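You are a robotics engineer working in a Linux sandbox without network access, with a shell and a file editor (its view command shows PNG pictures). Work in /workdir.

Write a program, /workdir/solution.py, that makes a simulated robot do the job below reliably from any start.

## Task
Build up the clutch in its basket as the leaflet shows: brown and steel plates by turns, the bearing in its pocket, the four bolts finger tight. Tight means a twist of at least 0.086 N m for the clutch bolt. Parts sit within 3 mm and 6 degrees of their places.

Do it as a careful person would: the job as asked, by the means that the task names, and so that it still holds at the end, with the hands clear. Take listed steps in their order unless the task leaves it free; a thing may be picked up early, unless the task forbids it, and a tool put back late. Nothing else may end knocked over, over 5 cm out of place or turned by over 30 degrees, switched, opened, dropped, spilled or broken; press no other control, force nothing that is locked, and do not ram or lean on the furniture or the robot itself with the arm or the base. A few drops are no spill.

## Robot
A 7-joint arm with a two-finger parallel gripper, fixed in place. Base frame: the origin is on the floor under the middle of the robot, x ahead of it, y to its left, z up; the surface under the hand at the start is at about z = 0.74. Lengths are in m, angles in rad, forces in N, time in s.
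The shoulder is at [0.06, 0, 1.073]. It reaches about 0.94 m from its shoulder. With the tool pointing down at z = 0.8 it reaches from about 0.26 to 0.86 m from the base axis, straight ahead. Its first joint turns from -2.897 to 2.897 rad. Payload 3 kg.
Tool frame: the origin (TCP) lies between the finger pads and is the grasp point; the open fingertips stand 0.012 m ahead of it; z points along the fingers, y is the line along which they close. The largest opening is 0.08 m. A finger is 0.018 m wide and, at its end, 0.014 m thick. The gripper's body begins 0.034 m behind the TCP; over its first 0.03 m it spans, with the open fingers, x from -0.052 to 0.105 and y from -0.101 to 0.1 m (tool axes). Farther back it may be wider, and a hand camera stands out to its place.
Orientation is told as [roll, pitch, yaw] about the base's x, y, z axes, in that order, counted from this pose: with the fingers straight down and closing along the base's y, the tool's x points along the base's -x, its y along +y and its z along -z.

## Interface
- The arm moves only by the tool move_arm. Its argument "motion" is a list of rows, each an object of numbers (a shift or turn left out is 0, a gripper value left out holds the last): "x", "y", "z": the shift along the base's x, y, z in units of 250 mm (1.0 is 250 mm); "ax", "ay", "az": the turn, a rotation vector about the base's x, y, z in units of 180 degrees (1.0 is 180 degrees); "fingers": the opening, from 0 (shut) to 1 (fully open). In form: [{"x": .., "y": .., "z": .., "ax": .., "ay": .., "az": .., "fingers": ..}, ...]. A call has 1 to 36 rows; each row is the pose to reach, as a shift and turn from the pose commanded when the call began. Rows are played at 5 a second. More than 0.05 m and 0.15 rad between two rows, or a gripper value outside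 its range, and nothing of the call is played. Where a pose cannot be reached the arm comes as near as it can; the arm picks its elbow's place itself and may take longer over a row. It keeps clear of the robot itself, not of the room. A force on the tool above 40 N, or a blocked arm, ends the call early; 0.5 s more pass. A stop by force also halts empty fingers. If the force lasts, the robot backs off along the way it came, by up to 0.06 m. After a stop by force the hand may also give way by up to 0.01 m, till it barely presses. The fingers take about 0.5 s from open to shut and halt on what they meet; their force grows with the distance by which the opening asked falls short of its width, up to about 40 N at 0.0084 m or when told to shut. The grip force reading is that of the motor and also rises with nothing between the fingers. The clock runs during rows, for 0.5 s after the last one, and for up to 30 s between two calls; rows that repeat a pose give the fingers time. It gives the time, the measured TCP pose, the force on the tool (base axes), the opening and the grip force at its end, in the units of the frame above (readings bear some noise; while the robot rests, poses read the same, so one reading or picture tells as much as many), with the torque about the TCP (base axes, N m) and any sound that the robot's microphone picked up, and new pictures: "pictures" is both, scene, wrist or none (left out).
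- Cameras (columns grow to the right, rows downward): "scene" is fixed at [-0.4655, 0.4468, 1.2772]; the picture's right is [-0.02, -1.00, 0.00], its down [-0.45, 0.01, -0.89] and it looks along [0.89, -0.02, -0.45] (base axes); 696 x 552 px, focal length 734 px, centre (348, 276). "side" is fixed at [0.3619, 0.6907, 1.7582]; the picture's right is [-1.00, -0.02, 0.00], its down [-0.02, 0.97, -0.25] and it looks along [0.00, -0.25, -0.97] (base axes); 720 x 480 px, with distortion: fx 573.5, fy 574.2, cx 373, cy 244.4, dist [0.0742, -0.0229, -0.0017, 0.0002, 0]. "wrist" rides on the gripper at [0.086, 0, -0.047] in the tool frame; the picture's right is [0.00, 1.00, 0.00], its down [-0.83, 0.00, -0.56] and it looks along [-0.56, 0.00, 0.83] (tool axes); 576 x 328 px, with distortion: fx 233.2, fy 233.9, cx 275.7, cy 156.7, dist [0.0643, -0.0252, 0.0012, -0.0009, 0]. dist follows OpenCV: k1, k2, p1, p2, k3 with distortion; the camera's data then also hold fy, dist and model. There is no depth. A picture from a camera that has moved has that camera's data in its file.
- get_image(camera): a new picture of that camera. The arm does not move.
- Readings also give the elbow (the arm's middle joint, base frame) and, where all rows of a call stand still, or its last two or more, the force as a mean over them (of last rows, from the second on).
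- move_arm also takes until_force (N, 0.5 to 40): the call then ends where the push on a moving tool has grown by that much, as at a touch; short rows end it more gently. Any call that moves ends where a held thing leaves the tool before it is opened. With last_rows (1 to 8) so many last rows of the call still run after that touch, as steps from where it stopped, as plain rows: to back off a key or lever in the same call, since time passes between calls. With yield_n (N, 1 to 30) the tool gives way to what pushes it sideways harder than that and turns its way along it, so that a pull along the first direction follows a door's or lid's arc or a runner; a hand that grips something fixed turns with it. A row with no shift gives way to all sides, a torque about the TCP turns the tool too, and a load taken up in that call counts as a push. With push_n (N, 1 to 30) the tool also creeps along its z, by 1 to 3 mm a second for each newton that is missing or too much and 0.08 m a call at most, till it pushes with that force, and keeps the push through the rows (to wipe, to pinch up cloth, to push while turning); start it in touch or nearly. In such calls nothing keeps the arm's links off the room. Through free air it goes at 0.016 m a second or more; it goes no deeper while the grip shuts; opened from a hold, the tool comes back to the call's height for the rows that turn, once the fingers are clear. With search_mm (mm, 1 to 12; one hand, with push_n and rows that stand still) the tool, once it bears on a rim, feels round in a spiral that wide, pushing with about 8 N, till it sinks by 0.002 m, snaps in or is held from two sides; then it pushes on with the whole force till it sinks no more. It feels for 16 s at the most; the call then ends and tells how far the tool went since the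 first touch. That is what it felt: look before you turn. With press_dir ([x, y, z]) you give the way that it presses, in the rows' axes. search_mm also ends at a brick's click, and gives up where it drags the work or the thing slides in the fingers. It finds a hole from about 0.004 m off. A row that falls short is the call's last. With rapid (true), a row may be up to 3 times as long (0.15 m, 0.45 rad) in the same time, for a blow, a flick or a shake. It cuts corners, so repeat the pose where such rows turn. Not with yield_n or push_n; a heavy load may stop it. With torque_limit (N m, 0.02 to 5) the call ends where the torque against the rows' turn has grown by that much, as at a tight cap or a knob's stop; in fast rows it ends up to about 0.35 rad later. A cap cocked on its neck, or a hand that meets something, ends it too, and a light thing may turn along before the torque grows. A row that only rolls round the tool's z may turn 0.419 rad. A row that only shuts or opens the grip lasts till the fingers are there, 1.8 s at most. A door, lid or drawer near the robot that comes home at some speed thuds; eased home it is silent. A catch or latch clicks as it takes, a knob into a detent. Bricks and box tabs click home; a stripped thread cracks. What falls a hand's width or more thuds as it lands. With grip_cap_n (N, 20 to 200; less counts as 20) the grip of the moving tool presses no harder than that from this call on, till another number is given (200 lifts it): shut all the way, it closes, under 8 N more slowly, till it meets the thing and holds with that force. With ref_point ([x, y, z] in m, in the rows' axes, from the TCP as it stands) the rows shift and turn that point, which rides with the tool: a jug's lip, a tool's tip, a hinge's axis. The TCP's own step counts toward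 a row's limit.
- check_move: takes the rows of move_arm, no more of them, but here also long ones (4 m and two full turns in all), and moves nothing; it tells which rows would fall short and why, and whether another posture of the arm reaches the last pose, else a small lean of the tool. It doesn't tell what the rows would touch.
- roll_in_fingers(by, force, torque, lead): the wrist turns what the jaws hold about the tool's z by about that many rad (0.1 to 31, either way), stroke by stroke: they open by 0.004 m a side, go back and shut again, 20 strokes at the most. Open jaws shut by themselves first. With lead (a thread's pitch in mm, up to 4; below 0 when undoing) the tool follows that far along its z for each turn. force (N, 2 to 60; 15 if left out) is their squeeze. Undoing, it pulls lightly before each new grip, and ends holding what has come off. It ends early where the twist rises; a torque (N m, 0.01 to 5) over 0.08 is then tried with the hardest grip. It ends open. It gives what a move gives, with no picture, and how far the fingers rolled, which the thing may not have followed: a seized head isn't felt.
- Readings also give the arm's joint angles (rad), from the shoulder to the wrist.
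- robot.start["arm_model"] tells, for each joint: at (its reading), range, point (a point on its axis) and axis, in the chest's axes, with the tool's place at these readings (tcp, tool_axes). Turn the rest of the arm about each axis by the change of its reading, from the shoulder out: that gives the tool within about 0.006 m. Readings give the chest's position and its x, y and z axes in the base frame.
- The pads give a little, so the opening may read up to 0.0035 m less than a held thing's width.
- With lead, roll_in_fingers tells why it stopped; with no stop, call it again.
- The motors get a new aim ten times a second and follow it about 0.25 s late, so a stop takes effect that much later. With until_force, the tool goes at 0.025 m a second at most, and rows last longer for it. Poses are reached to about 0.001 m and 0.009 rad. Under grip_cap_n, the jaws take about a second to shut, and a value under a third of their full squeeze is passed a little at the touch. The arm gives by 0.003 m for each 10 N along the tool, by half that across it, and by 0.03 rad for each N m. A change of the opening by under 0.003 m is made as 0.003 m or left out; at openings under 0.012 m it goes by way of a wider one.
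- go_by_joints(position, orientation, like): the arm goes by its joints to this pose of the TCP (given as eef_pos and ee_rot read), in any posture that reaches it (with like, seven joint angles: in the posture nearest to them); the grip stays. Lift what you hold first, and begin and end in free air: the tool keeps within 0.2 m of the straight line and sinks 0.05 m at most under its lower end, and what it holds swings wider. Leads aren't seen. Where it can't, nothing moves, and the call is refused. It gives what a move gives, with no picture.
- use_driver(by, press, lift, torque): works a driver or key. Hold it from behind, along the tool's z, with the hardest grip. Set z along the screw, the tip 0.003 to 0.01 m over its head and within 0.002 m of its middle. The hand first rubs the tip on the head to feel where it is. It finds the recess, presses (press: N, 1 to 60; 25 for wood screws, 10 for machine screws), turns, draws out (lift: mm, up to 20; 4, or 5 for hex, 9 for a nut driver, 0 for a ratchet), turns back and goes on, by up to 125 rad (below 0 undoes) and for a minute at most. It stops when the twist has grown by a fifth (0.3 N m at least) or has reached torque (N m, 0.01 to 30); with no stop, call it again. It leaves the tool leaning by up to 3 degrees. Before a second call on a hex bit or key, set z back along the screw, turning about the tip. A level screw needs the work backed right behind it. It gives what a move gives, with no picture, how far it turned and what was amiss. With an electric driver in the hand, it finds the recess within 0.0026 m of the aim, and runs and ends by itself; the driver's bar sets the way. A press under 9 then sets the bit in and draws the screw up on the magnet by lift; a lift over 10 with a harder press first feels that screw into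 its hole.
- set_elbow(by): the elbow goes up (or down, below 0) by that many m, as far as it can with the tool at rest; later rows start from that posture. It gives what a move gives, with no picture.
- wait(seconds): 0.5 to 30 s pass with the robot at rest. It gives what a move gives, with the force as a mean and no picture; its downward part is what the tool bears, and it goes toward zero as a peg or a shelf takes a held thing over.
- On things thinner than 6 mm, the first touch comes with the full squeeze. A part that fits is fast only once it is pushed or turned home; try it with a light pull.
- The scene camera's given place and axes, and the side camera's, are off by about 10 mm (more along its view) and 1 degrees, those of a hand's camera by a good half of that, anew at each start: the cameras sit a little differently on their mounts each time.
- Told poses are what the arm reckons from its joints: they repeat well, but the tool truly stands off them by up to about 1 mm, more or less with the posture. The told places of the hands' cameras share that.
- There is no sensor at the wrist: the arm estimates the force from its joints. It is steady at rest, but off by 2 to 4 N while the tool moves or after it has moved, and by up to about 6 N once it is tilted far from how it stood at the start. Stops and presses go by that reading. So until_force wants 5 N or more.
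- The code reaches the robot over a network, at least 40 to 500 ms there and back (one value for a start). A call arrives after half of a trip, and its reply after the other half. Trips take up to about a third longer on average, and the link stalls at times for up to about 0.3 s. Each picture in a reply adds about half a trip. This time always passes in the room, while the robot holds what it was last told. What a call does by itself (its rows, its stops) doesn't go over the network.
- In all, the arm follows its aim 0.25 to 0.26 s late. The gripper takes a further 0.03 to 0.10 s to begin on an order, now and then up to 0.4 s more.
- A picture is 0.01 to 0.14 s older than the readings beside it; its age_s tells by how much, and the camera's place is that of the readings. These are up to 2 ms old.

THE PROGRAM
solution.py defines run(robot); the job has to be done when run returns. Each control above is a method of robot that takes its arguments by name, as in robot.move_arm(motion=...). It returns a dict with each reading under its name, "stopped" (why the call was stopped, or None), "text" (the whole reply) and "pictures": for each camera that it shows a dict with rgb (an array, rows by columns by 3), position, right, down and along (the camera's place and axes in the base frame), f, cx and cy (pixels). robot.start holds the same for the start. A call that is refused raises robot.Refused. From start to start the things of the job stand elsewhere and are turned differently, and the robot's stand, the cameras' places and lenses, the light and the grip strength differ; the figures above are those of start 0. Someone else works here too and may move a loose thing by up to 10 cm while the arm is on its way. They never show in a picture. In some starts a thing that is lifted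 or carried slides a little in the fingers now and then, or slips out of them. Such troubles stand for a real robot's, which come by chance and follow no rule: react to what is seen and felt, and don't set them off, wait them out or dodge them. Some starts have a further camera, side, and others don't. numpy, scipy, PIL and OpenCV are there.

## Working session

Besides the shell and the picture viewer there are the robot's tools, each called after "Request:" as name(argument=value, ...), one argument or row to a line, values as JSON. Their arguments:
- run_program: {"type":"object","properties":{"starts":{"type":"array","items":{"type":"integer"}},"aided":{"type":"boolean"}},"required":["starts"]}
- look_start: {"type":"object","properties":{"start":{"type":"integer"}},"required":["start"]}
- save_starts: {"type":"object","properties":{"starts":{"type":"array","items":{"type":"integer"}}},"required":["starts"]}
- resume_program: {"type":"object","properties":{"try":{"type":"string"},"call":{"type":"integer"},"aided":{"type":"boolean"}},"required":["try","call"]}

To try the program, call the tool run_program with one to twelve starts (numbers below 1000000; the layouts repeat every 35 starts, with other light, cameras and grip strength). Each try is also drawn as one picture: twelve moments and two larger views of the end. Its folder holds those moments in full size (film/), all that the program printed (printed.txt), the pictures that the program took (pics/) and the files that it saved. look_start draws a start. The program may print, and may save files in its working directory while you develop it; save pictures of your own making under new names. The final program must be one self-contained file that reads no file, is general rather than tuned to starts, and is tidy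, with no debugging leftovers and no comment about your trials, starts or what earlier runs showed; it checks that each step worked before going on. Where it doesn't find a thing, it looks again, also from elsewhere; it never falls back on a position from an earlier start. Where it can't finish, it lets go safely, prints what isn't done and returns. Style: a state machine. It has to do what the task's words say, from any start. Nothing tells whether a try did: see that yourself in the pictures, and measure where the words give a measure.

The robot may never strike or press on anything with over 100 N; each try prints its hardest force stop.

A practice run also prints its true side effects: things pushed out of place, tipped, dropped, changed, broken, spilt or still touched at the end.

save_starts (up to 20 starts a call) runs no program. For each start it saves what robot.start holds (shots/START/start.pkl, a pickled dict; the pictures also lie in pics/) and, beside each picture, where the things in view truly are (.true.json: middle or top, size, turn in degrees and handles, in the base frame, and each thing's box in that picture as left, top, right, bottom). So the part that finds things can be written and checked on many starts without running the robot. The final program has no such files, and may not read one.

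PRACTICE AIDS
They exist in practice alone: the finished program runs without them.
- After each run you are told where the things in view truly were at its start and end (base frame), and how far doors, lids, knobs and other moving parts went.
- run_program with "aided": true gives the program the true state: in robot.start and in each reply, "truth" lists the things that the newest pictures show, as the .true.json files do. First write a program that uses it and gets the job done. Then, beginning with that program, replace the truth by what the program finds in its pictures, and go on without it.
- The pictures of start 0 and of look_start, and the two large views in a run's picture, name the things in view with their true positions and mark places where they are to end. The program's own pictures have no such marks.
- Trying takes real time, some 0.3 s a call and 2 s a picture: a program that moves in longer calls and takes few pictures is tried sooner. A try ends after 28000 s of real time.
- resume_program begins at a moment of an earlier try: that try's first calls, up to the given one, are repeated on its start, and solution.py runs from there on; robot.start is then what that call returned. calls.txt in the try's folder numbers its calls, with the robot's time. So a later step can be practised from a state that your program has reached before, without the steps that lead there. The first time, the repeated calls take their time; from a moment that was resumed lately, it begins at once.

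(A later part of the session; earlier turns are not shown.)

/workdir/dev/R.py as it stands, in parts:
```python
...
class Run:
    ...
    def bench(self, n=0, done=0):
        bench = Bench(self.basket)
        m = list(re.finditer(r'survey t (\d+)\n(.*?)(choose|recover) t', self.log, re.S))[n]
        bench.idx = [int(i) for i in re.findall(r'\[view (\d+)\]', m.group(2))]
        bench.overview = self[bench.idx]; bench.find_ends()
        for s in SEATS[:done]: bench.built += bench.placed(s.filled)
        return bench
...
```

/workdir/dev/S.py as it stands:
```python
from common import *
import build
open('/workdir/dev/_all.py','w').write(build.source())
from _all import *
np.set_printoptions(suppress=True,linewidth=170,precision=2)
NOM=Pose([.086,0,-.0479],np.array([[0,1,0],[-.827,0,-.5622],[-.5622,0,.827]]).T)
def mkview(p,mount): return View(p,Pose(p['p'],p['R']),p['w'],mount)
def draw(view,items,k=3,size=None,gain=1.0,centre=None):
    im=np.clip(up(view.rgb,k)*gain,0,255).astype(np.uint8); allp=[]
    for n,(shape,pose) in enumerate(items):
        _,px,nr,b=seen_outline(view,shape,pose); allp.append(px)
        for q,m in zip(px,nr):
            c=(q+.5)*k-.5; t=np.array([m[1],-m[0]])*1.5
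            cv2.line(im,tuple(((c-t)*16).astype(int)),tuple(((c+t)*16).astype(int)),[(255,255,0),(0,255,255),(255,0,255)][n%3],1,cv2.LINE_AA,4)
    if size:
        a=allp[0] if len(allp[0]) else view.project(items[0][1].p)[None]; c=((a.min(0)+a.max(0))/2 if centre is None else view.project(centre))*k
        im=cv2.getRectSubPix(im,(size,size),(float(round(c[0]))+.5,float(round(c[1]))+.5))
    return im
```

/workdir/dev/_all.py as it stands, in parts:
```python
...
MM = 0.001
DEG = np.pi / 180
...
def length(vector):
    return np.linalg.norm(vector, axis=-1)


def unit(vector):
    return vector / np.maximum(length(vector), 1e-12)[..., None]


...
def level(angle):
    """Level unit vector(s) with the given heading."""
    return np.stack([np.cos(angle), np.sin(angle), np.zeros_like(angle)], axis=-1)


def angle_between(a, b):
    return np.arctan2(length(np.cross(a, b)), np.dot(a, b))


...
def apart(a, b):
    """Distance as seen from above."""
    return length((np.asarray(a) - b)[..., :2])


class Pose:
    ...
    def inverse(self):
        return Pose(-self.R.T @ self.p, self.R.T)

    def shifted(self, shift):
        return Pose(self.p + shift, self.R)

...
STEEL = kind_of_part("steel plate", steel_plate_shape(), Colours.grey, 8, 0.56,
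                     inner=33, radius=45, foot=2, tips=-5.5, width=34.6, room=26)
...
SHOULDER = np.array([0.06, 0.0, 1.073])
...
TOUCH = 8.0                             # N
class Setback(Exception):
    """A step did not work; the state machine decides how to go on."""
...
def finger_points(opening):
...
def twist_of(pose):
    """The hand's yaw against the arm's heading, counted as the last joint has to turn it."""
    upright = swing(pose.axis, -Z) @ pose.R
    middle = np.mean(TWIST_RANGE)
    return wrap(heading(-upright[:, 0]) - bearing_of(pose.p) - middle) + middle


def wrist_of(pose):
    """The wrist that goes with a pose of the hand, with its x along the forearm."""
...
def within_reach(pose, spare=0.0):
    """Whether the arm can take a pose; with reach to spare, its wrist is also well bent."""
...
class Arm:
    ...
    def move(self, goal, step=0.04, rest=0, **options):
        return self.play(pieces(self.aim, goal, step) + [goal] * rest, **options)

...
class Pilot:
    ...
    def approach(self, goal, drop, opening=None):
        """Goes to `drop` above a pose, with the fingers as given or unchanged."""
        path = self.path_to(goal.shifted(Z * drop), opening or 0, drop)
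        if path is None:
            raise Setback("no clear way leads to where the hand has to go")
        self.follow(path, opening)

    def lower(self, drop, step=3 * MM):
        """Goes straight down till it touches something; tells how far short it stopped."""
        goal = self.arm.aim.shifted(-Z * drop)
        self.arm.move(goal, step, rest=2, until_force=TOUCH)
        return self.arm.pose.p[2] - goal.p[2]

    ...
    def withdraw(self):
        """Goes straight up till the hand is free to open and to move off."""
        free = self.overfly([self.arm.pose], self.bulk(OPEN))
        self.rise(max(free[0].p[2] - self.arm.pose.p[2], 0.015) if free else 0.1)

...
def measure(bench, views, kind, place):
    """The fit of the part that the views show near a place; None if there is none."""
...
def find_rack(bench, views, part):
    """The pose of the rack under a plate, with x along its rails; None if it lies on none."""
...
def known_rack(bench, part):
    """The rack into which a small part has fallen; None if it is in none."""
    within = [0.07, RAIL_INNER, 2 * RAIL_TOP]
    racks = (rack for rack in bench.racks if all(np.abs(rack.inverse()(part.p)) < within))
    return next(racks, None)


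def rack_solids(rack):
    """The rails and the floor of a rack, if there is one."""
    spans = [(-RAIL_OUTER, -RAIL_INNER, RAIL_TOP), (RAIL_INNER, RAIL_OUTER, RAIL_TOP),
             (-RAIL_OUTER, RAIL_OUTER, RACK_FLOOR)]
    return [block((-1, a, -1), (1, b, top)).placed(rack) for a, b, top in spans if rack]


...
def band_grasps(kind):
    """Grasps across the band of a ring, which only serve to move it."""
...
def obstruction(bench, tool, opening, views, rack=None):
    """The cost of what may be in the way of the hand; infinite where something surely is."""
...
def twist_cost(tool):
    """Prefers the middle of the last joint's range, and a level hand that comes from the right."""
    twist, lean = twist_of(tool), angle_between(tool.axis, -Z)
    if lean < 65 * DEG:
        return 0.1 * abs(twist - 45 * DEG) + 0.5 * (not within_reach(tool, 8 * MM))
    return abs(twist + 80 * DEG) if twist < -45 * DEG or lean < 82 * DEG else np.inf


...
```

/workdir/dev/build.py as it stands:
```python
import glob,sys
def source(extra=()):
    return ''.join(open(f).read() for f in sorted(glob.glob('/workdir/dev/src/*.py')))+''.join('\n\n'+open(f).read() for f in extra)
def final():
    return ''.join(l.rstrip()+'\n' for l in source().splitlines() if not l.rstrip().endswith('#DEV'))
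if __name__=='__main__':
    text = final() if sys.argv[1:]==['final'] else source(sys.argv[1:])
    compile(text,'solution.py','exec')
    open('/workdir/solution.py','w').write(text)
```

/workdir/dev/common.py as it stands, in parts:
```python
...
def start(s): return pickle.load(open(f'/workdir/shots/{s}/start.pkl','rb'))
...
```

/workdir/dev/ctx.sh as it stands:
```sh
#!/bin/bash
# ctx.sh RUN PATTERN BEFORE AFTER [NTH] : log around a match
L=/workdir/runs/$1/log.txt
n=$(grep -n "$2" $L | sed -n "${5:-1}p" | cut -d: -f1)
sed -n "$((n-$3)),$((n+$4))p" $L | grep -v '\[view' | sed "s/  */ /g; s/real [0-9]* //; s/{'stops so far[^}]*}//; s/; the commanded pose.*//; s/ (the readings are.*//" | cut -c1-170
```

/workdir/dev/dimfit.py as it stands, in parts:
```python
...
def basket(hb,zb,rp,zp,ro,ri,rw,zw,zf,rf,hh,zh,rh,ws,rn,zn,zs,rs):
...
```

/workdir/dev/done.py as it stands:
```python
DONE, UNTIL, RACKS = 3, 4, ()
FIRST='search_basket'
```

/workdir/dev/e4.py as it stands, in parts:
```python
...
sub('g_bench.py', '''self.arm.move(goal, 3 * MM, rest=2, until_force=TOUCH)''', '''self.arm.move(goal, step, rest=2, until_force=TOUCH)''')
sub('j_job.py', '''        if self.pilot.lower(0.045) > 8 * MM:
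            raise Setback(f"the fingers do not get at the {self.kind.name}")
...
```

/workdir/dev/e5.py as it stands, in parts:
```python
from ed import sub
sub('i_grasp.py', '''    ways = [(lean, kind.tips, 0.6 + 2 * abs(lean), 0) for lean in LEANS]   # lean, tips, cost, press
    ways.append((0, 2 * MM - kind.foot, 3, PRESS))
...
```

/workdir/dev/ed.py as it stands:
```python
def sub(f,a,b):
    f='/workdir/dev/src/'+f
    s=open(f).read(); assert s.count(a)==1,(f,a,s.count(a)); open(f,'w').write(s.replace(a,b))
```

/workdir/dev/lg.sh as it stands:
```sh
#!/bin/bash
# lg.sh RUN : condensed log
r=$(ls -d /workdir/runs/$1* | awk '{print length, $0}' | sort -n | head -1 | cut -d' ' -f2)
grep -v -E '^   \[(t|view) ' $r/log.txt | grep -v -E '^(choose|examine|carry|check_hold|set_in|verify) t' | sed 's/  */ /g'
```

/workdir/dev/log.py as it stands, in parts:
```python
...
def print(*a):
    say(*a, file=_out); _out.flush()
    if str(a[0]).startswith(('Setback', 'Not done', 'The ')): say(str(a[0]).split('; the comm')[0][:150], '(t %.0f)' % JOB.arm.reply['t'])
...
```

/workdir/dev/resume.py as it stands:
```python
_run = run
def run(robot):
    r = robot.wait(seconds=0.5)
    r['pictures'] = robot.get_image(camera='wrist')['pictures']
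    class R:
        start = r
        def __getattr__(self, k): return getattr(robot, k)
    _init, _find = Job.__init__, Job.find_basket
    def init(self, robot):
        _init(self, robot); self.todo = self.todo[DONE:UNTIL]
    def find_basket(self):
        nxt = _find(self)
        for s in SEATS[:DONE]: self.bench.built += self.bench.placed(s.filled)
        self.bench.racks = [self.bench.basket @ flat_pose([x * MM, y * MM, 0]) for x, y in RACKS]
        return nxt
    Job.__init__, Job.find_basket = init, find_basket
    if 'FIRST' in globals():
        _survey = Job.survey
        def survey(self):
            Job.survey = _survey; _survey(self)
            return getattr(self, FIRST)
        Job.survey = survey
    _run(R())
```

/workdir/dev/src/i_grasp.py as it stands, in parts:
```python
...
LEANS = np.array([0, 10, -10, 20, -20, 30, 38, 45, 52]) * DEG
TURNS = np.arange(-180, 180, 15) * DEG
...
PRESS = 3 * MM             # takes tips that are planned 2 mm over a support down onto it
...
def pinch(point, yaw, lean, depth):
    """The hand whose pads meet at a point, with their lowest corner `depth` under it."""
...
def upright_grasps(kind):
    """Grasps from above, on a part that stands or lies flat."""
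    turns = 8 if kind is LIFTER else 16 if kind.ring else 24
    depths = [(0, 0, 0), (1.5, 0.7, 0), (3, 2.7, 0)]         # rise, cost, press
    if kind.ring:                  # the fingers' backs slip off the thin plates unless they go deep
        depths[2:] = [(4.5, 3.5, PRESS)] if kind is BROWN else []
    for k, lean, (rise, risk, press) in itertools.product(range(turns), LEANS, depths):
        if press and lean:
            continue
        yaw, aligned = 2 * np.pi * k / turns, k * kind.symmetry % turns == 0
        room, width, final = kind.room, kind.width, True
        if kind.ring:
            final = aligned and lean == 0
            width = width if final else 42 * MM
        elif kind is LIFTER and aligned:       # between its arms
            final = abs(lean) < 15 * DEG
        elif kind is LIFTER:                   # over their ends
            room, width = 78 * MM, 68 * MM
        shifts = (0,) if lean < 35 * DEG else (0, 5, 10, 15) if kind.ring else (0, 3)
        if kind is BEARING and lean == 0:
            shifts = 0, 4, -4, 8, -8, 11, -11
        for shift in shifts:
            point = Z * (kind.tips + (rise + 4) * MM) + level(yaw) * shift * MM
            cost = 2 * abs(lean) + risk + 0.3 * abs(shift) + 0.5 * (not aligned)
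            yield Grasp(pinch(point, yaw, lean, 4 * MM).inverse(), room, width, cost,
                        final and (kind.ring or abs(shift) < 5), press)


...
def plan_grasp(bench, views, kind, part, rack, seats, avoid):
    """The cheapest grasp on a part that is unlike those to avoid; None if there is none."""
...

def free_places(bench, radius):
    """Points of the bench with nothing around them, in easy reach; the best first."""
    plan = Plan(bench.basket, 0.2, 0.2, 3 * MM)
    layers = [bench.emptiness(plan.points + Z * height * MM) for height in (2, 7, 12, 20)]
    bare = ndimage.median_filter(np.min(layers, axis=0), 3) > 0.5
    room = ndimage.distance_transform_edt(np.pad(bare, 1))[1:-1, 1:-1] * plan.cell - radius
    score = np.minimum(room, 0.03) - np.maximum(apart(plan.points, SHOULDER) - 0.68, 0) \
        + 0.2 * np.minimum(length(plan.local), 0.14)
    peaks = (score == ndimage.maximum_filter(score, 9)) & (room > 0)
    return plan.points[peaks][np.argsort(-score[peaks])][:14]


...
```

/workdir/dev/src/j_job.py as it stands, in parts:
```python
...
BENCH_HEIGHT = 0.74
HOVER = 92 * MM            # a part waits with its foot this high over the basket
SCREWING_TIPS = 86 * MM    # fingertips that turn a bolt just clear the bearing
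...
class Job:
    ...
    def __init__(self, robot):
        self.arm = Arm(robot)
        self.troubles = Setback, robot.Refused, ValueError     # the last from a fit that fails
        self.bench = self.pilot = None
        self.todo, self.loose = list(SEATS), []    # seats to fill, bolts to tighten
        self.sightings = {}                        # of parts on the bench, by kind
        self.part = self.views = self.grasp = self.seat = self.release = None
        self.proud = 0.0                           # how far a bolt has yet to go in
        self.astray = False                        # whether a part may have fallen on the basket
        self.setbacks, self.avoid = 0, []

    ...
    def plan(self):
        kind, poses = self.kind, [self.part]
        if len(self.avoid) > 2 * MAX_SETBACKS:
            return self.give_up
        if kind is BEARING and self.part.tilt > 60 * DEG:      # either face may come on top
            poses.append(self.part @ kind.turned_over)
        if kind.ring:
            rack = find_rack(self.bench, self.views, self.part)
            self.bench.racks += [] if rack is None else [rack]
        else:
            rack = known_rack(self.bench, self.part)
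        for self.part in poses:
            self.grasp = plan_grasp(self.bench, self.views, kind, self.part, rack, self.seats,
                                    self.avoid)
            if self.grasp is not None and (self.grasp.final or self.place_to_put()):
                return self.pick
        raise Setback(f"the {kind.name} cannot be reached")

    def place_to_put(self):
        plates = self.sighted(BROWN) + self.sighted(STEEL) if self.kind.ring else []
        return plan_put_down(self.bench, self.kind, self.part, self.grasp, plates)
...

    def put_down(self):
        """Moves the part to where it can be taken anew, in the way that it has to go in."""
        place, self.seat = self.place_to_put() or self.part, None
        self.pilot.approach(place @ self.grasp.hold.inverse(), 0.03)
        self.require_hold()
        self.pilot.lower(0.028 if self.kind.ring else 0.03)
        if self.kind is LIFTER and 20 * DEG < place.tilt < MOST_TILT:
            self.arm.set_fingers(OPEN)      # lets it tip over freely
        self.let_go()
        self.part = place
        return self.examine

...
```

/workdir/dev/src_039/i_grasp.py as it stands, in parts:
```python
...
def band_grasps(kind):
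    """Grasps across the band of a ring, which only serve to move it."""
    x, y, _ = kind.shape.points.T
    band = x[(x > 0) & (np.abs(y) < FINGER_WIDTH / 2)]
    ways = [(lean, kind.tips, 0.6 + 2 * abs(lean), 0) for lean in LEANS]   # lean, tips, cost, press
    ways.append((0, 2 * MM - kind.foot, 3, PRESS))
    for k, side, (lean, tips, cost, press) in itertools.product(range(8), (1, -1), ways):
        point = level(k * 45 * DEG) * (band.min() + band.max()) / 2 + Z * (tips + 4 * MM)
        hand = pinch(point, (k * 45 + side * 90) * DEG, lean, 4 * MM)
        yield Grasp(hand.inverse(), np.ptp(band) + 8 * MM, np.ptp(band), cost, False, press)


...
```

```bash
cd /workdir/dev; cat > z2.py <<'EOF'
from replan import *
r = Run('039_start117')
ex = [(m.start(), [int(i) for i in re.findall(r'\[view (\d+)\]', m.group(1))]) for m in re.finditer(r'examine t \d+\n((?:   \[(?:t|view) [^\n]*\n)+)', r.log)]
for idx, p, n in (([45,46], (169,-165,7), 0), (ex[6][1], (168,-191,7), 1), (ex[7][1], (144,-148,2), 2)):
    b = r.bench(n, 5); V = r[idx]; b.views = V
    fit = measure(b, V, STEEL, r.basket(np.array(p) * MM)); part = fit.pose
    rack = find_rack(b, V, part); solids = rack_solids(rack)
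    print(idx, 'r', apart(part.p, SHOULDER))
    rows = []
    for g in band_grasps(STEEL):
        tool = part @ g.hold.inverse()
        if within_reach(tool):
            o = max(obstruction(b, tool, op, V, solids) for op in (g.room, g.width))
            rows.append((g.cost + o + twist_cost(tool), g.cost, o, g.press, twist_of(tool) / DEG, angle_between(tool.axis, -Z) / DEG, (b.basket.inverse()(tool(Z*0.012)) * 1e3).round(), (tool(finger_points(g.room))[:, 2].min() - b.height) * 1e3, length(wrist_of(tool).p - SHOULDER)))
    for row in sorted(rows, key=lambda x: x[0])[:8]: print('  tot %.2f own %.2f obs %.2f press %.3f twist %.0f lean %.0f %s tips %.1f span %.3f' % row)
EOF
timeout 560 python3 z2.py
```

```text
   measure steel plate q 0.93 at [ 169.41 -164.52    7.34] tilt 6.9
[45, 46] r 0.8829944064871137
  tot 10.72 own 3.97 obs 5.99 press 0.003 twist 193 lean 41 [ 175. -126.    9.] tips 1.0 span 0.705
  tot inf own 2.17 obs inf press 0.000 twist 193 lean 41 [ 175. -127.    4.] tips -4.4 span 0.707
  tot inf own 2.42 obs inf press 0.000 twist 193 lean 48 [ 175. -127.    5.] tips -4.5 span 0.705
  tot inf own 4.22 obs inf press 0.003 twist 193 lean 48 [ 175. -126.   10.] tips 1.0 span 0.702
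  tot inf own 1.93 obs inf press 0.000 twist 152 lean 40 [ 148. -196.   12.] tips 3.3 span 0.710
  tot inf own 3.73 obs inf press 0.003 twist 152 lean 40 [ 149. -196.   17.] tips 8.8 span 0.709
  tot inf own 2.17 obs inf press 0.000 twist 153 lean 47 [ 148. -196.   13.] tips 3.3 span 0.703
  tot inf own 3.97 obs inf press 0.003 twist 153 lean 47 [ 149. -195.   18.] tips 8.8 span 0.701
   measure steel plate q 0.90 at [ 168.3  -190.98    7.75] tilt 7.6
   rack 0.16 at [ 102.56 -224.96    0.  ] yaw 0
[55, 56] r 0.8876346109823035
  tot 4.97 own 4.22 obs 0.00 press 0.003 twist 193 lean 45 [ 174. -153.   13.] tips 6.2 span 0.707
  tot 6.75 own 2.42 obs 3.58 press 0.000 twist 193 lean 45 [ 174. -153.    8.] tips 0.7 span 0.708
  tot inf own 2.17 obs inf press 0.000 twist 154 lean 41 [ 147. -222.   12.] tips 3.6 span 0.712
  tot inf own 3.97 obs inf press 0.003 twist 154 lean 41 [ 148. -222.   18.] tips 9.1 span 0.711
  tot inf own 2.42 obs inf press 0.000 twist 154 lean 48 [ 147. -222.   13.] tips 3.5 span 0.705
  tot inf own 4.22 obs inf press 0.003 twist 154 lean 48 [ 148. -222.   18.] tips 9.1 span 0.704
   measure steel plate q 0.90 at [ 143.69 -147.89    2.12] tilt 0.1
   rack 0.11 at [ 111.91 -215.79    0.  ] yaw 18
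[76, 77] r 0.8545118260669939
  tot 3.63 own 3.10 obs 0.00 press 0.003 twist 26 lean 20 [ 139. -110.    5.] tips 2.1 span 0.709
  tot inf own 1.93 obs inf press 0.000 twist 161 lean 38 [ 167. -117.    2.] tips -3.4 span 0.704
  tot inf own 3.73 obs inf press 0.003 twist 161 lean 38 [ 167. -118.    8.] tips 2.1 span 0.703
  tot inf own 2.17 obs inf press 0.000 twist 161 lean 45 [ 167. -118.    3.] tips -3.4 span 0.699
  tot inf own 3.97 obs inf press 0.003 twist 161 lean 45 [ 167. -118.    8.] tips 2.1 span 0.697
  tot inf own 2.42 obs inf press 0.000 twist 161 lean 52 [ 167. -118.    4.] tips -3.4 span 0.696
  tot inf own 4.22 obs inf press 0.003 twist 161 lean 52 [ 166. -117.    9.] tips 2.1 span 0.694
  tot inf own 1.30 obs inf press 0.000 twist 26 lean 20 [ 136. -111.   -0.] tips -3.4 span 0.707
```

```bash
cd /workdir/dev; cat > z3.py <<'EOF'
import re, glob
for f in sorted(glob.glob('/workdir/runs/0[23]*/log.txt')):
    L = open(f).read()
    for m in re.finditer(r'measure (steel|brown) plate q [\d.]+ at \[[^\]]*\] tilt ([\d.]+)\nplan t \d+\n(?:   rack[^\n]*\n)?   grasp cost [\d.]+ own ([\d.]+) final (\w+) twist (-?\d+) lean (\d+) r (\d+) yaw -?\d+ room (\d+) obstruction ([\d.]+) tips ([\d.]+)\n', L):
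        kind, tilt, own, final, twist, lean, r, room, obs, tips = m.groups()
        if final == 'True': continue
        rest = L[m.end():]
        k = re.search(r'\n(Setback[^\n]{0,60}|examine t|verify t)', rest)
        typ = 'inside' if (kind, room) in (('steel', '26'), ('brown', '31')) else 'band'
        if int(lean) >= 15 or 'Setback' in k.group(1) or typ == 'band': print(f.split('/')[-2], kind, typ, 'tilt', tilt, 'own', own, 'lean', lean, 'r', r, 'tips', tips, 'obs', obs, '->', k.group(1))
EOF
python3 z3.py | sort -k3,3 -k2,2 -k9,9n | tail -70
```

```text
038_start112 steel band tilt 7.5 own 0.60 lean 7 r 749 tips 1.0 obs 0.00 -> examine t
031_start17 steel band tilt 7.6 own 1.00 lean 8 r 369 tips 1.2 obs 0.00 -> examine t
031_start34 steel band tilt 7.9 own 1.00 lean 8 r 657 tips 2.3 obs 0.00 -> examine t
033_start17 steel band tilt 7.6 own 0.60 lean 8 r 369 tips 1.2 obs 0.00 -> examine t
033_start20 steel band tilt 7.6 own 0.60 lean 8 r 692 tips 1.2 obs 0.00 -> examine t
033_start21 steel band tilt 7.6 own 0.60 lean 8 r 633 tips 1.2 obs 0.00 -> Setback: the arm was stopped on its way: stopped in row 3: the held
038_start102 steel band tilt 7.6 own 0.60 lean 8 r 742 tips 1.8 obs 0.00 -> examine t
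038_start104 steel band tilt 7.8 own 0.60 lean 8 r 657 tips 2.4 obs 0.00 -> examine t
038_start111 steel band tilt 7.7 own 0.60 lean 8 r 667 tips 2.7 obs 0.00 -> examine t
039_start116 steel band tilt 7.8 own 0.60 lean 8 r 614 tips 1.3 obs 0.00 -> examine t
039_start122 steel band tilt 7.6 own 0.60 lean 8 r 369 tips 1.1 obs 0.00 -> examine t
031_start31 steel band tilt 8.8 own 1.00 lean 9 r 730 tips 4.9 obs 0.00 -> examine t
038_start101 steel band tilt 8.7 own 0.60 lean 9 r 730 tips 5.0 obs 0.00 -> examine t
039_start136 steel band tilt 8.7 own 0.60 lean 9 r 730 tips 5.6 obs 0.00 -> examine t
033_start17 steel band tilt 10.4 own 0.60 lean 10 r 667 tips 6.3 obs 0.00 -> examine t
035_start23 steel band tilt 0.1 own 4.05 lean 10 r 770 tips 1.8 obs 0.00 -> Setback: the steel plate cannot be reached
035_start23 steel band tilt 0.1 own 4.05 lean 10 r 770 tips 1.9 obs 0.00 -> Setback: the steel plate cannot be reached
035_start23 steel band tilt 0.1 own 4.05 lean 10 r 770 tips 2.0 obs 0.00 -> Setback: the steel plate cannot be reached
035_start23 steel band tilt 0.1 own 4.05 lean 10 r 770 tips 2.0 obs 0.00 -> Setback: the steel plate cannot be reached
035_start23 steel band tilt 0.1 own 4.05 lean 10 r 770 tips 2.0 obs 0.00 -> Setback: the steel plate cannot be reached
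035_start23 steel band tilt 0.1 own 4.05 lean 10 r 770 tips 2.1 obs 0.00 -> Setback: the steel plate cannot be reached
035_start23 steel band tilt 0.1 own 4.05 lean 10 r 770 tips 2.1 obs 0.00 -> Setback: the steel plate cannot be reached
035_start23 steel band tilt 0.1 own 4.05 lean 10 r 770 tips 2.1 obs 0.00 -> Setback: the steel plate cannot be reached
035_start23 steel band tilt 0.1 own 4.05 lean 10 r 770 tips 2.2 obs 0.00 -> Setback: the steel plate cannot be reached
035_start23 steel band tilt 0.1 own 4.05 lean 10 r 770 tips 2.2 obs 0.00 -> Setback: the steel plate cannot be reached
035_start23 steel band tilt 0.1 own 4.05 lean 10 r 770 tips 2.2 obs 0.00 -> Setback: the steel plate cannot be reached
035_start23 steel band tilt 0.1 own 4.05 lean 10 r 770 tips 2.4 obs 0.00 -> Setback: the steel plate cannot be reached
035_start23 steel band tilt 0.2 own 4.05 lean 10 r 770 tips 2.0 obs 0.00 -> Setback: the steel plate cannot be reached
036_start23 steel band tilt 0.0 own 4.05 lean 10 r 784 tips 2.1 obs 0.00 -> Setback: the fingers missed the steel plate
036_start23 steel band tilt 0.1 own 4.05 lean 10 r 770 tips 2.2 obs 0.00 -> Setback: the fingers missed the steel plate
036_start23 steel band tilt 0.1 own 4.05 lean 10 r 787 tips 2.2 obs 0.00 -> Setback: the fingers missed the steel plate
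036_start23 steel band tilt 0.1 own 4.05 lean 10 r 790 tips 2.2 obs 0.00 -> Setback: the fingers missed the steel plate
036_start23 steel band tilt 0.2 own 4.05 lean 10 r 784 tips 2.1 obs 0.00 -> Setback: the fingers missed the steel plate
033_start22 steel band tilt 10.9 own 0.60 lean 11 r 646 tips 6.8 obs 0.00 -> examine t
039_start120 steel band tilt 10.3 own 0.95 lean 11 r 780 tips 7.6 obs 0.00 -> examine t
039_start113 steel band tilt 8.5 own 1.30 lean 12 r 806 tips 4.4 obs 0.00 -> examine t
036_start23 steel band tilt 0.0 own 5.09 lean 20 r 776 tips 2.1 obs 0.00 -> Setback: the fingers missed the steel plate
039_start116 steel band tilt 0.2 own 1.30 lean 20 r 797 tips 6.8 obs 0.00 -> examine t
038_start98 steel band tilt 7.8 own 1.65 lean 22 r 835 tips 2.6 obs 0.00 -> examine t
033_start25 steel band tilt 7.6 own 1.93 lean 33 r 810 tips 4.0 obs 0.00 -> examine t
029_start22 brown inside tilt 11.2 own 1.02 lean 8 r 551 tips 5.6 obs 0.00 -> Setback: the brown plate has slipped out of the fingers
029_start29 brown inside tilt 9.6 own 3.90 lean 12 r 564 tips 7.6 obs 0.00 -> Setback: the fingers missed the brown plate
029_start19 brown inside tilt 0.1 own 1.20 lean 20 r 832 tips 7.8 obs 0.00 -> examine t
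029_start19 brown inside tilt 0.3 own 0.70 lean 20 r 592 tips 7.3 obs 0.00 -> examine t
029_start25 brown inside tilt 0.1 own 0.70 lean 20 r 793 tips 7.7 obs 0.00 -> examine t
029_start28 brown inside tilt 0.0 own 3.40 lean 20 r 841 tips 10.9 obs 0.75 -> Setback: the fingers missed the brown plate
033_start19 brown inside tilt 0.3 own 0.70 lean 20 r 592 tips 7.4 obs 0.00 -> examine t
039_start115 brown inside tilt 10.8 own 1.20 lean 26 r 847 tips 1.6 obs 0.00 -> examine t
029_start26 brown inside tilt 0.1 own 1.05 lean 30 r 500 tips 7.5 obs 0.00 -> Setback: there is no place to put the brown plate down
029_start29 brown inside tilt 0.0 own 1.05 lean 30 r 852 tips 7.7 obs 0.00 -> examine t
030_start34 brown inside tilt 0.1 own 2.55 lean 30 r 859 tips 12.0 obs 0.00 -> examine t
030_start34 brown inside tilt 0.2 own 2.55 lean 30 r 859 tips 12.2 obs 0.00 -> Setback: the fingers missed the brown plate
031_start34 brown inside tilt 0.1 own 3.55 lean 30 r 859 tips 12.1 obs 0.00 -> Setback: the brown plate has slipped out of the fingers
038_start99 brown inside tilt 0.1 own 1.05 lean 30 r 852 tips 7.9 obs 0.00 -> examine t
029_start16 brown inside tilt 0.4 own 1.57 lean 45 r 870 tips 7.7 obs 5.02 -> examine t
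030_start16 brown inside tilt 0.3 own 3.07 lean 45 r 870 tips 12.4 obs 0.00 -> examine t
039_start115 brown inside tilt 10.8 own 1.33 lean 46 r 846 tips 2.8 obs 0.00 -> Setback: the fingers do not get at the brown plate
030_start16 steel inside tilt 0.2 own 1.85 lean 10 r 799 tips 12.1 obs 0.00 -> Setback: the fingers missed the steel plate
030_start16 steel inside tilt 0.2 own 1.85 lean 10 r 801 tips 12.1 obs 0.00 -> Setback: the fingers missed the steel plate
030_start16 steel inside tilt 0.2 own 1.85 lean 10 r 802 tips 12.1 obs 0.00 -> Setback: the fingers missed the steel plate
029_start16 steel inside tilt 0.2 own 0.70 lean 20 r 800 tips 6.6 obs 0.00 -> examine t
029_start17 steel inside tilt 0.3 own 1.37 lean 20 r 405 tips 8.2 obs 0.00 -> examine t
029_start29 steel inside tilt 0.2 own 0.70 lean 20 r 831 tips 6.6 obs 0.00 -> examine t
031_start31 steel inside tilt 10.5 own 1.55 lean 20 r 454 tips 4.6 obs 0.00 -> examine t
038_start99 steel inside tilt 0.1 own 0.70 lean 20 r 832 tips 6.7 obs 0.00 -> examine t
029_start28 steel inside tilt 7.6 own 2.22 lean 23 r 841 tips 2.8 obs 0.00 -> examine t
039_start117 steel inside tilt 7.0 own 6.53 lean 35 r 868 tips 1.7 obs 0.00 -> Setback: the fingers missed the steel plate
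030_start34 steel inside tilt 9.2 own 2.55 lean 37 r 371 tips 6.2 obs 0.00 -> Setback: the fingers missed the steel plate
029_start21 steel inside tilt 10.5 own 2.99 lean 45 r 850 tips 3.0 obs 0.20 -> examine t
039_start117 steel inside tilt 7.6 own 4.02 lean 45 r 881 tips 3.6 obs 0.00 -> Setback: the steel plate has slipped out of the fingers
```

```bash
cd /workdir/dev; python3 z3.py | grep -E "band tilt 0\.[0-9] own (3|2)\." ; ./ctx.sh 036_start23 'fingers missed' 9 0 1;  ./ctx.sh 036_start23 'fingers missed' 8 0 4; ./ctx.sh 036_start23 'fingers missed' 8 0 6; ./lg.sh 036_start23 | grep -E "grasp cost|Setback|^The|^Not" | cut -c1-130 | head -30
```

```text
031_start17 steel band tilt 0.3 own 3.00 lean 0 r 678 tips 2.3 obs 0.00 -> examine t
031_start17 steel band tilt 0.1 own 3.00 lean 0 r 691 tips 2.5 obs 0.00 -> examine t
031_start17 steel band tilt 0.1 own 3.00 lean 0 r 679 tips 2.3 obs 0.00 -> examine t
031_start31 steel band tilt 0.2 own 3.00 lean 0 r 495 tips 2.0 obs 0.00 -> examine t
031_start31 steel band tilt 0.2 own 3.00 lean 0 r 495 tips 2.4 obs 0.00 -> examine t
031_start31 steel band tilt 0.2 own 3.00 lean 0 r 496 tips 2.2 obs 0.00 -> examine t
037_start23 steel band tilt 0.1 own 3.00 lean 0 r 756 tips 2.2 obs 0.00 -> examine t
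 measure brown plate q 0.16 at [ 65.91 208.24 2.91] tilt 0.1
pick t 326
 [t 334.2 n8 p [714.3 404.6 785.1] err [-0.6 -0. -0.5 5.6 -2.7 2.7] F [1.0, -0.6, 0.8, -0.04] w 23.0 g 0 ]
 hover q 0.79 n 184 moved [-0.43 0.15 -0.26 -1.54 1.7 0.28]
 [t 335.7 n4 p [714.4 404.6 785.2] err [ 0.1 0. 0.1 0.3 -1.7 0.1] F [1.7, -0.7, 0.7, -0.1] w 23.0 g 0 ]
 [t 337.1 n4 p [714.4 404.7 785.2] err [ 0.1 0.1 0.1 0.2 -0.7 0.7] F [1.7, -0.2, 1.1, -0.02] w 23.0 g 0 ]
 [t 340.1 n13 p [714.8 404.3 753.6] err [ 0.5 -0.3 1.5 -1.6 0.1 0.7] F [0.3, 0.3, 3.0, -0.05] w 23.0 g 0 stopped in row 12: the force on the tool changed by as much as wa
 [t 341.2 n2 p [714.8 404.3 755.5] err [ 0. 0. 1.9 1.1 -2.6 -0.3] F [0.0, 0.0, 7.0, 0.01] w 0.0 g 27 ]
Setback: the fingers missed the steel plate
pick t 548
 [t 557.6 n8 p [726.6 411.2 785.6] err [-0.6 -0.2 0.1 -4.3 4.8 -2.5] F [-0.3, 0.1, 1.4, 0.01] w 23.0 g 0 ]
 hover q 0.80 n 184 moved [ 0.07 -0.11 0.07 -1.17 -0.6 -0.73]
 [t 559.1 n4 p [728.1 411.3 785.6] err [0.5 0.1 0. 0.8 0.2 0.8] F [-0.4, 0.3, 2.4, 0.06] w 23.0 g 0 ]
 [t 560.5 n4 p [727.2 411.1 785.4] err [ 0.6 -0.1 -0.2 0.8 0.2 0.8] F [0.1, -0.2, 1.8, 0.02] w 23.0 g 0 ]
 [t 563.7 n13 p [727. 411.3 753.9] err [0.4 0.1 1.3 1.8 2. 1.2] F [2.3, -2.5, 4.9, -0.01] w 23.0 g 0 ]
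 [t 564.8 n2 p [727.2 411. 755.7] err [ 0.6 -0.2 3.1 0.8 0.2 0.8] F [2.4, -1.7, 7.9, -0.18] w 0.0 g 26 ]
Setback: the fingers missed the steel plate
 measure brown plate q 0.14 at [113.88 201.25 2.75] tilt 0.1
 measure brown plate q 0.12 at [ 52.75 165.45 2.82] tilt 0.1
pick t 710
 [t 721.3 n8 p [729. 413.9 785.3] err [-0.5 0.3 -0.3 -3.9 -0.9 2.6] F [0.0, 1.2, 0.6, -0.23] w 22.4 g 0 ]
 hover q 0.79 n 184 moved [-0.16 0.07 -0.16 -1.92 0.21 0.35]
 [t 724.6 n13 p [729.3 414.3 753.7] err [0.3 0.4 1.4 0.5 0.8 0.2] F [0.7, -1.4, 5.7, -0.07] w 22.4 g 0 ]
 [t 725.8 n2 p [730.1 414.3 755.6] err [ 1.1 0.4 3.3 1.7 -1.1 -0. ] F [3.4, 0.1, 8.3, -0.06] w 0.0 g 25 ]
Setback: the fingers missed the steel plate
 grasp cost 7.07 own 4.05 final False twist 35 lean 10 r 770 yaw 21 room 23 obstruction 0.00 tips 2.2
Setback: the fingers missed the steel plate
 grasp cost 7.14 own 4.05 final False twist -6 lean 10 r 790 yaw -24 room 23 obstruction 0.00 tips 2.2
Setback: the fingers missed the steel plate
 grasp cost 9.61 own 5.09 final False twist 35 lean 20 r 776 yaw 22 room 23 obstruction 0.00 tips 2.1
Setback: the fingers missed the steel plate
 grasp cost 7.08 own 4.05 final False twist 28 lean 10 r 784 yaw 15 room 23 obstruction 0.00 tips 2.1
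Setback: the fingers missed the steel plate
 grasp cost 8.58 own 4.05 final False twist 26 lean 10 r 784 yaw 13 room 23 obstruction 0.00 tips 2.1
Setback: the fingers missed the steel plate
 grasp cost 10.08 own 4.05 final False twist 24 lean 10 r 787 yaw 11 room 23 obstruction 0.00 tips 2.2
Setback: the fingers missed the steel plate
Setback: no steel plate is in sight
Setback: no steel plate is in sight
Setback: no steel plate is in sight
Setback: no steel plate is in sight
Setback: no steel plate is in sight
Setback: no steel plate is in sight
Setback: no steel plate is in sight
Not done: steel plate not fitted; brown plate not fitted; pressure plate not fitted; spring not fitted; spring not fitted; spring 
```

```bash
cd /workdir/dev; ./ctx.sh 039_start117 'fingers missed' 10 0 1; ./ctx.sh 039_start117 'has slipped' 12 3 1; python3 - <<'EOF'
from R import *
r = Run('039_start117')
for p in ([0.8,0.5,0.8],): pass
print(r.basket.p, r.basket.yaw/DEG)
EOF
```

```text
 measure steel plate q 0.93 at [ 169.41 -164.52 7.33] tilt 7.0
plan t 317
 grasp cost 10.29 own 6.53 final False twist 195 lean 35 r 868 yaw -174 room 26 obstruction 0.00 tips 1.7
pick t 317
 [t 321.4 n8 p [785.7 474.5 789.6] err [-0.7 0. -0.1 0.5 2.6 -3.1] F [1.2, 1.4, 0.4, -0.13] w 25.9 g 0 ]
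 hover q 0.93 n 138 moved [-0.12 0.04 -0.06 0.62 -0.74 0.77]
 [t 324.9 n12 p [785.8 474.5 759.6] err [0.1 0. 0. 0. 0. 0. ] F [1.0, 2.0, 1.1, -0.24] w 25.9 g 0 ]
 [t 326.3 n2 p [785.8 474.3 760. ] err [ 0.1 -0.2 0.4 1.1 1.3 1.1] F [2.3, 2.7, 1.1, -0.14] w 50.0 g 0 ]
Setback: the fingers missed the steel plate
 measure brown plate q 0.14 at [-164.01 2.1 12.81] tilt 0.2
 measure brown plate q 0.17 at [ 92.44 -169.76 12.78] tilt 0.0
 measure brown plate q 0.16 at [126.82 280.15 13.67] tilt 0.1
pick t 376
 [t 383.5 n7 p [811.7 460.6 787.4] err [ 0.6 -0.3 -0.1 -2.3 3.4 0.8] F [0.6, 2.0, -0.9, 0.04] w 26.2 g 0 ]
 hover q 0.90 n 119 moved [ 0.02 -0.18 -0.18 -0.52 -0.48 -0.22]
 [t 387.1 n12 p [811.9 461.4 759.7] err [0.2 0.8 0.3 0. 0. 0. ] F [1.8, 2.0, 0.9, -0.2] w 26.2 g 0 ]
 [t 393.1 n2 p [812. 461.3 759.7] err [0.3 0.7 0.3 0. 0. 0. ] F [2.1, 2.2, 0.6, -0.2] w 36.4 g 0 ]
 [t 394.7 n4 p [811.4 461.1 784. ] err [-0.3 0.5 -0.4 1.5 -1.4 -0. ] F [1.3, 1.2, -1.1, -0.33] w 36.4 g 0 ]
put_down t 395
 [t 400.5 n21 p [735.3 347.5 793. ] err [-0. 0.7 -0.3 -2.6 2.1 0.2] F [1.9, 0.1, 0.4, -0.24] w 50.0 g 0 ]
Setback: the steel plate has slipped out of the fingers
recover t 400
 [t 403.7 n2 p [735.3 347.5 793.1] err [0. 0. 0. 0. 0. 0.] F [1.9, 0.2, 0.4, -0.24] w 24.1 g 0 ]
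 [t 405.0 n3 p [735.5 347.6 808.5] err [0.2 0.1 0.4 0. 0. 0. ] F [2.3, 0.3, -1.5, -0.38] w 24.1 g 0 ]
[0.56 0.48 0.74] 44.96288552166085
```

```bash
cd /workdir/dev; cp src_039/i_grasp.py src/i_grasp.py; cat > e6.py <<'EOF'
from ed import sub
sub('i_grasp.py', '''        if press and lean:
            continue
''', '''        if (press and lean) or (kind.ring and lean > 35 * DEG):
            continue
''')
sub('i_grasp.py', '''        shifts = (0,) if lean < 35 * DEG else (0, 5, 10, 15) if kind.ring else (0, 3)
''', '''        shifts = (0,) if lean < 35 * DEG else (0, 3)
''')
sub('i_grasp.py', '''                        final and (kind.ring or abs(shift) < 5), press)''', '''                        final and abs(shift) < 5, press)''')
sub('i_grasp.py', '''    ways = [(lean, kind.tips, 0.6 + 2 * abs(lean), 0) for lean in LEANS]   # lean, tips, cost, press
    ways.append((0, 2 * MM - kind.foot, 3, PRESS))
''', '''    ways = [(0, 2 * MM - kind.foot, 3, PRESS)]               # lean, tips, cost, press
    ways += [(lean, kind.tips, 0.6 + 2 * abs(lean), 0) for lean in LEANS[:7]]
''')
sub('i_grasp.py', '''def free_places(bench, radius):''', '''def plan_pull(bench, views, kind, part, rack, way):
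    """The hand whose shut fingers hook a plate to draw it along a way; None if there is none."""
    def cost(hook):
        passed = (hook.shifted(way * share) for share in (0, 0.5, 1))
        return angle_between(hook.axis, -Z) + twist_cost(hook) \\
            + max(obstruction(bench, pose, 0, views, rack_solids(rack)) for pose in passed)

    point = part.p + unit(way) * 15 * MM
    point[2] = max(part.p[2] + kind.tips, bench.height + MM) + 4 * MM
    hooks = (pinch(point, yaw, lean, 4 * MM) for yaw, lean in itertools.product(TURNS, LEANS))
    best = min(filter(within_reach, hooks), key=cost, default=None)
    if best is not None: print(f"   pull cost {cost(best):.2f} twist {twist_of(best) / DEG:.0f} lean {angle_between(best.axis, -Z) / DEG:.0f} r {apart(best.p, SHOULDER) * 1e3:.0f}")  #DEV
    return best if best is not None and cost(best) < np.inf else None


def free_places(bench, radius):''')
sub('j_job.py', '''                return self.pick
        raise Setback(f"the {kind.name} cannot be reached")
''', '''                return self.pick
        if kind.ring and apart(self.part.p, SHOULDER) > FAR_OFF:
            return self.pull_nearer
        raise Setback(f"the {kind.name} cannot be reached")
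''')
sub('j_job.py', '''    def put_down(self):''', '''    def pull_nearer(self):
        """Draws a plate that lies too far off for a firm grasp along the racks, or askew."""
        arm, askew = self.arm, (0, 30, -30)[len(self.avoid) % 3] * DEG
        way = -0.06 * level(self.bench.basket.yaw + askew)
        hook = plan_pull(self.bench, self.views, self.kind, self.part, self.rack, way)
        self.avoid.append(self.part)
        if hook is None:
            raise Setback(f"the {self.kind.name} cannot be reached")
        self.pilot.approach(hook, 0.03, 0)
        self.pilot.lower(0.031)
        arm.move(arm.aim.shifted(way), 4 * MM, until_force=1.5 * TOUCH)
        arm.move(arm.aim.shifted(-unit(way) * 10 * MM + Z * MM))
        self.part = self.part.shifted(arm.pose.p - hook.p)
        self.pilot.withdraw()
        return self.examine

    def put_down(self):''')
sub('j_job.py', '''            rack = find_rack(self.bench, self.views, self.part)
            self.bench.racks += [] if rack is None else [rack]
        else:
            rack = known_rack(self.bench, self.part)
        for self.part in poses:
            self.grasp = plan_grasp(self.bench, self.views, kind, self.part, rack, self.seats,
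                                    self.avoid)
''', '''            self.rack = find_rack(self.bench, self.views, self.part)
            self.bench.racks += [] if self.rack is None else [self.rack]
        else:
            self.rack = known_rack(self.bench, self.part)
        for self.part in poses:
            self.grasp = plan_grasp(self.bench, self.views, kind, self.part, self.rack, self.seats,
                                    self.avoid)
''')
sub('j_job.py', '''self.part = self.views = self.grasp = self.seat = self.release = None''', '''self.part = self.views = self.rack = self.grasp = self.seat = self.release = None''')
sub('j_job.py', '''HOVER = 92 * MM ''', '''FAR_OFF = 0.78             # from the shoulder; beyond this the hand has to lean
HOVER = 92 * MM ''')
EOF
python3 e6.py; timeout 560 python3 replan.py 20 '039*' '038*' '033*' 2>&1 | grep -A2 -E "plate \[" | cut -c1-170;  grep -n -m3 -B1 -A1 "examine t 30\|examine t 29\|choose t 30\|choose t 29" ../runs/039_start117/log.txt | cut -c1-100; awk '$2>285 && $2<322' ../runs/039_start117/calls.txt | tr '\n' ';';  awk '$2>398 && $2<412' ../runs/039_start117/calls.txt | tr '\n' ';'; ./lg.sh 039_start117 | grep -c "^ seated"
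```

```text
039_start115 [52, 53] brown plate [115.59 188.91  12.34] 
   cost 4.59 own 1.33 final False twist 195 lean 46 r 846 yaw -144 room 31 obstruction 0.00 tips 2.8 
   cost 4.93 own 1.75 final False twist 149 lean 31 r 847 yaw 173 room 31 obstruction 0.00 tips 2.9
039_start117 [45, 46] steel plate [ 169.41 -164.52    7.33] 
   cost 10.29 own 6.53 final False twist 195 lean 35 r 868 yaw -174 room 26 obstruction 0.00 tips 1.7 
  NO GRASP
039_start117 [55, 56] steel plate [ 168.3  -190.97    7.75] 
   cost 7.78 own 4.02 final False twist 195 lean 45 r 881 yaw -177 room 26 obstruction 0.00 tips 3.6 
  NO GRASP
--
033_start16 [52, 53] brown plate [120.67 222.2   13.34] 
   cost 8.63 own 1.93 final False twist 162 lean 38 r 857 yaw 180 room 26 obstruction 3.50 tips 7.8 
   cost 8.90 own 1.65 final False twist 162 lean 30 r 858 yaw 180 room 26 obstruction 4.05 tips 7.8
239-   face 1.00 n 44
240:choose t 307
241:examine t 307
242-   [t 314.2 real 296 n28 p [771.2 465.3 809.2] err [ 0.1  0.2 -0.3  3.8 -1.1 -5.3] F [1.1, 0.9, 
145 286.8 s move_arm;146 288.4 s move_arm;147 288.8 s check_move;148 294.1 s move_arm;149 294.4 s get_image;150 294.8 s get_image;151 296.8 s move_arm;152 300.9 s move_arm;153 302.5 s move_arm;154 304.7 s move_arm;155 305.0 s check_move;156 306.8 s move_arm;157 307.1 s get_image;158 307.8 s check_move;159 314.2 s move_arm;160 314.5 s get_image;161 314.9 s check_move;162 316.7 s move_arm;163 317.0 s get_image;164 319.0 s check_move;165 321.4 s move_arm;166 321.6 s get_image;206 400.5 s move_arm;207 402.3 s wait;208 403.7 s move_arm;209 405.0 s move_arm;210 405.4 s check_move;211 408.8 s move_arm;212 409.1 s get_image;213 409.6 s check_move;7
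```

```bash
cd /workdir/dev; grep -E "^(choose|verify|Setback)" ../runs/039_start117/log.txt | head -14 | cut -c1-50 | tr '\n' ';'; printf "DONE, UNTIL, RACKS = 5, 6, ((-147,-2),(-120,-227),(0,-227),(-57,222))\n" > done.py; python3 build.py log.py done.py resume.py
```

```text
choose t 54;verify t 102;choose t 104;verify t 151;choose t 166;verify t 208;choose t 210;verify t 259;choose t 261;verify t 305;choose t 307;Setback: the fingers missed the steel plate;choose t 365;Setback: the steel plate has slipped out of the fi;
```

Request:
resume_program(
  try="039_start117",
  call=157,
)

```text
start 117: the program ran to its end; ended at 461 s after 88 calls; force stops 0; side effects: none; picture: runs/041_start117/film.png
truly, at the start (base frame, m): friction plate middle [0.439, 0.375, 0.752], turned -49.0 degrees; steel plate middle [0.595, 0.225, 0.751], turned -45.0 degrees; friction plate middle [0.305, 0.536, 0.752], turned -46.0 degrees; steel plate middle [0.72, 0.315, 0.751], turned -42.0 degrees; friction plate middle [0.413, 0.624, 0.752], turned -47.0 degrees; steel plate middle [0.798, 0.485, 0.746], turned -43.0 degrees; friction plate middle [0.49, 0.723, 0.752], turned -45.0 degrees; pressure plate middle [0.697, 0.566, 0.749], turned -119.0 degrees; clutch spring middle [0.569, 0.374, 0.752], turned -42.0 degrees; clutch spring middle [0.569, 0.68, 0.752], turned 50.0 degrees; clutch spring middle [0.527, 0.612, 0.752], turned -81.0 degrees; clutch spring middle [0.609, 0.631, 0.752], turned -102.0 degrees; lifter plate middle [0.378, 0.454, 0.753], turned -45.0 degrees; release bearing middle [0.489, 0.284, 0.745], turned 19.0 degrees; clutch bolt middle [0.57, 0.316, 0.748], turned -39.0 degrees; clutch bolt middle [0.669, 0.383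, 0.748], turned -120.0 degrees
truly, at the end (base frame, m): friction plate middle [0.562, 0.481, 0.767], turned -135.0 degrees; steel plate middle [0.562, 0.482, 0.77], turned -45.0 degrees; friction plate middle [0.563, 0.482, 0.773], turned -135.0 degrees; steel plate middle [0.562, 0.481, 0.775], turned -135.0 degrees; friction plate middle [0.562, 0.481, 0.778], turned -44.0 degrees; steel plate middle [0.562, 0.481, 0.78], turned -134.0 degrees; friction plate middle [0.49, 0.723, 0.752], turned -45.0 degrees; pressure plate middle [0.697, 0.566, 0.749], turned -119.0 degrees; clutch spring middle [0.569, 0.374, 0.752], turned -42.0 degrees; clutch spring middle [0.569, 0.68, 0.752], turned 50.0 degrees; clutch spring middle [0.527, 0.612, 0.752], turned -81.0 degrees; clutch spring middle [0.609, 0.631, 0.752], turned -102.0 degrees; lifter plate middle [0.378, 0.454, 0.753], turned -45.0 degrees; release bearing middle [0.489, 0.284, 0.745], turned 19.0 degrees; clutch bolt middle [0.57, 0.316, 0.748], turned -39.0 degrees; clutch bolt middle [0.669, 0.383, 0.748], turned -120.0 degrees
The clutch is built up and its bolts are tight. (t 461)
```

```bash
cd /workdir/dev; ./ctx.sh 041_start117 'pull_nearer t' 3 32 1 | grep -v "measure brown"
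```

```text
 measure steel plate q 0.92 at [ 169.97 -164.05 7.23] tilt 6.9
plan t 371
pull_nearer t 371
 pull cost 0.92 twist 192 lean 38 r 867
 [t 374.6 n7 p [786.2 473.1 787.6] err [-0.2 -0.3 0.6 -2.5 -0.8 -0.7] F [1.1, 2.2, -0.2, -0.13] w 0.0 g 31 ]
 [t 377.9 n13 p [786.4 473.5 756.3] err [ 0.2 0.4 -0.3 0. 0. 0. ] F [0.8, 1.4, 1.3, -0.19] w 0.0 g 31 ]
 [t 381.7 n15 p [743.7 430.8 756.2] err [ 0.1 -0. -0.4 0. 0. 0. ] F [0.2, 2.0, -1.1, -0.15] w 0.0 g 31 ]
 [t 382.7 n1 p [751. 438.1 757.6] err [0.3 0.2 0. 0.6 0.6 0.6] F [-1.3, -0.2, -0.1, -0.17] w 0.0 g 31 ]
 [t 384.5 n5 p [750.6 438.5 797.2] err [-0.1 0.6 -0.4 0. 0. 0. ] F [1.7, 1.1, -2.2, -0.08] w 0.0 g 31 ]
examine t 384
 [t 388.2 n13 p [729.7 455.1 810. ] err [ 0.2 0. 0. 1. -7.4 -1.9] F [3.2, 1.0, 0.3, -0.05] w 80.1 g 0 ]
 [t 390.9 n6 p [742.5 452.8 806.3] err [ 0. 0.5 -0.5 -1.2 3.3 1. ] F [1.0, -0.3, 0.5, -0.1] w 80.1 g 0 ]
 measure steel plate q 0.91 at [ 117.9 -171.87 8.49] tilt 8.3
plan t 391
 rack 0.51 at [ 82.04 -225.04 0. ] yaw 0
 grasp cost 6.58 own 3.00 final False twist 93 lean 8 r 796 yaw 80 room 23 obstruction 0.00 tips 5.6
pick t 391
 [t 399.1 n10 p [734.7 422.2 786.1] err [ 0.1 0. 0.4 1.4 -5. 1.8] F [1.0, 0.8, 1.4, -0.13] w 22.7 g 0 ]
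 hover q 0.86 n 156 moved [ 0.14 -0.05 -0.23 0.52 -1.24 -0.82]
 [t 401.1 n4 p [734.6 421.9 785. ] err [-0.1 -0.3 -0.1 0. 0. 0. ] F [0.8, 0.9, 1.7, -0.05] w 22.7 g 0 ]
 [t 404.2 n12 p [734.4 422. 755.9] err [-0.3 -0.2 -0.2 0. 0. 0. ] F [2.4, 0.3, -0.6, 0.16] w 22.7 g 0 ]
 [t 405.8 n2 p [734.4 422.1 755.9] err [-0.3 -0.1 -0.2 0. 0. 0. ] F [2.3, 0.2, -0.6, 0.16] w 13.3 g 40 ]
 [t 407.4 n4 p [734.2 421.6 781.2] err [-0.5 -0.6 0.1 -1.1 1.6 -0.3] F [1.1, 0.4, -2.0, -0.3] w 13.3 g 40 ]
put_down t 407
 [t 411.8 n15 p [715.9 315.2 790.6] err [ 0. -0.3 -0.2 1.1 6.6 -7.5] F [1.3, 2.0, 1.5, 0.05] w 13.3 g 40 ]
```

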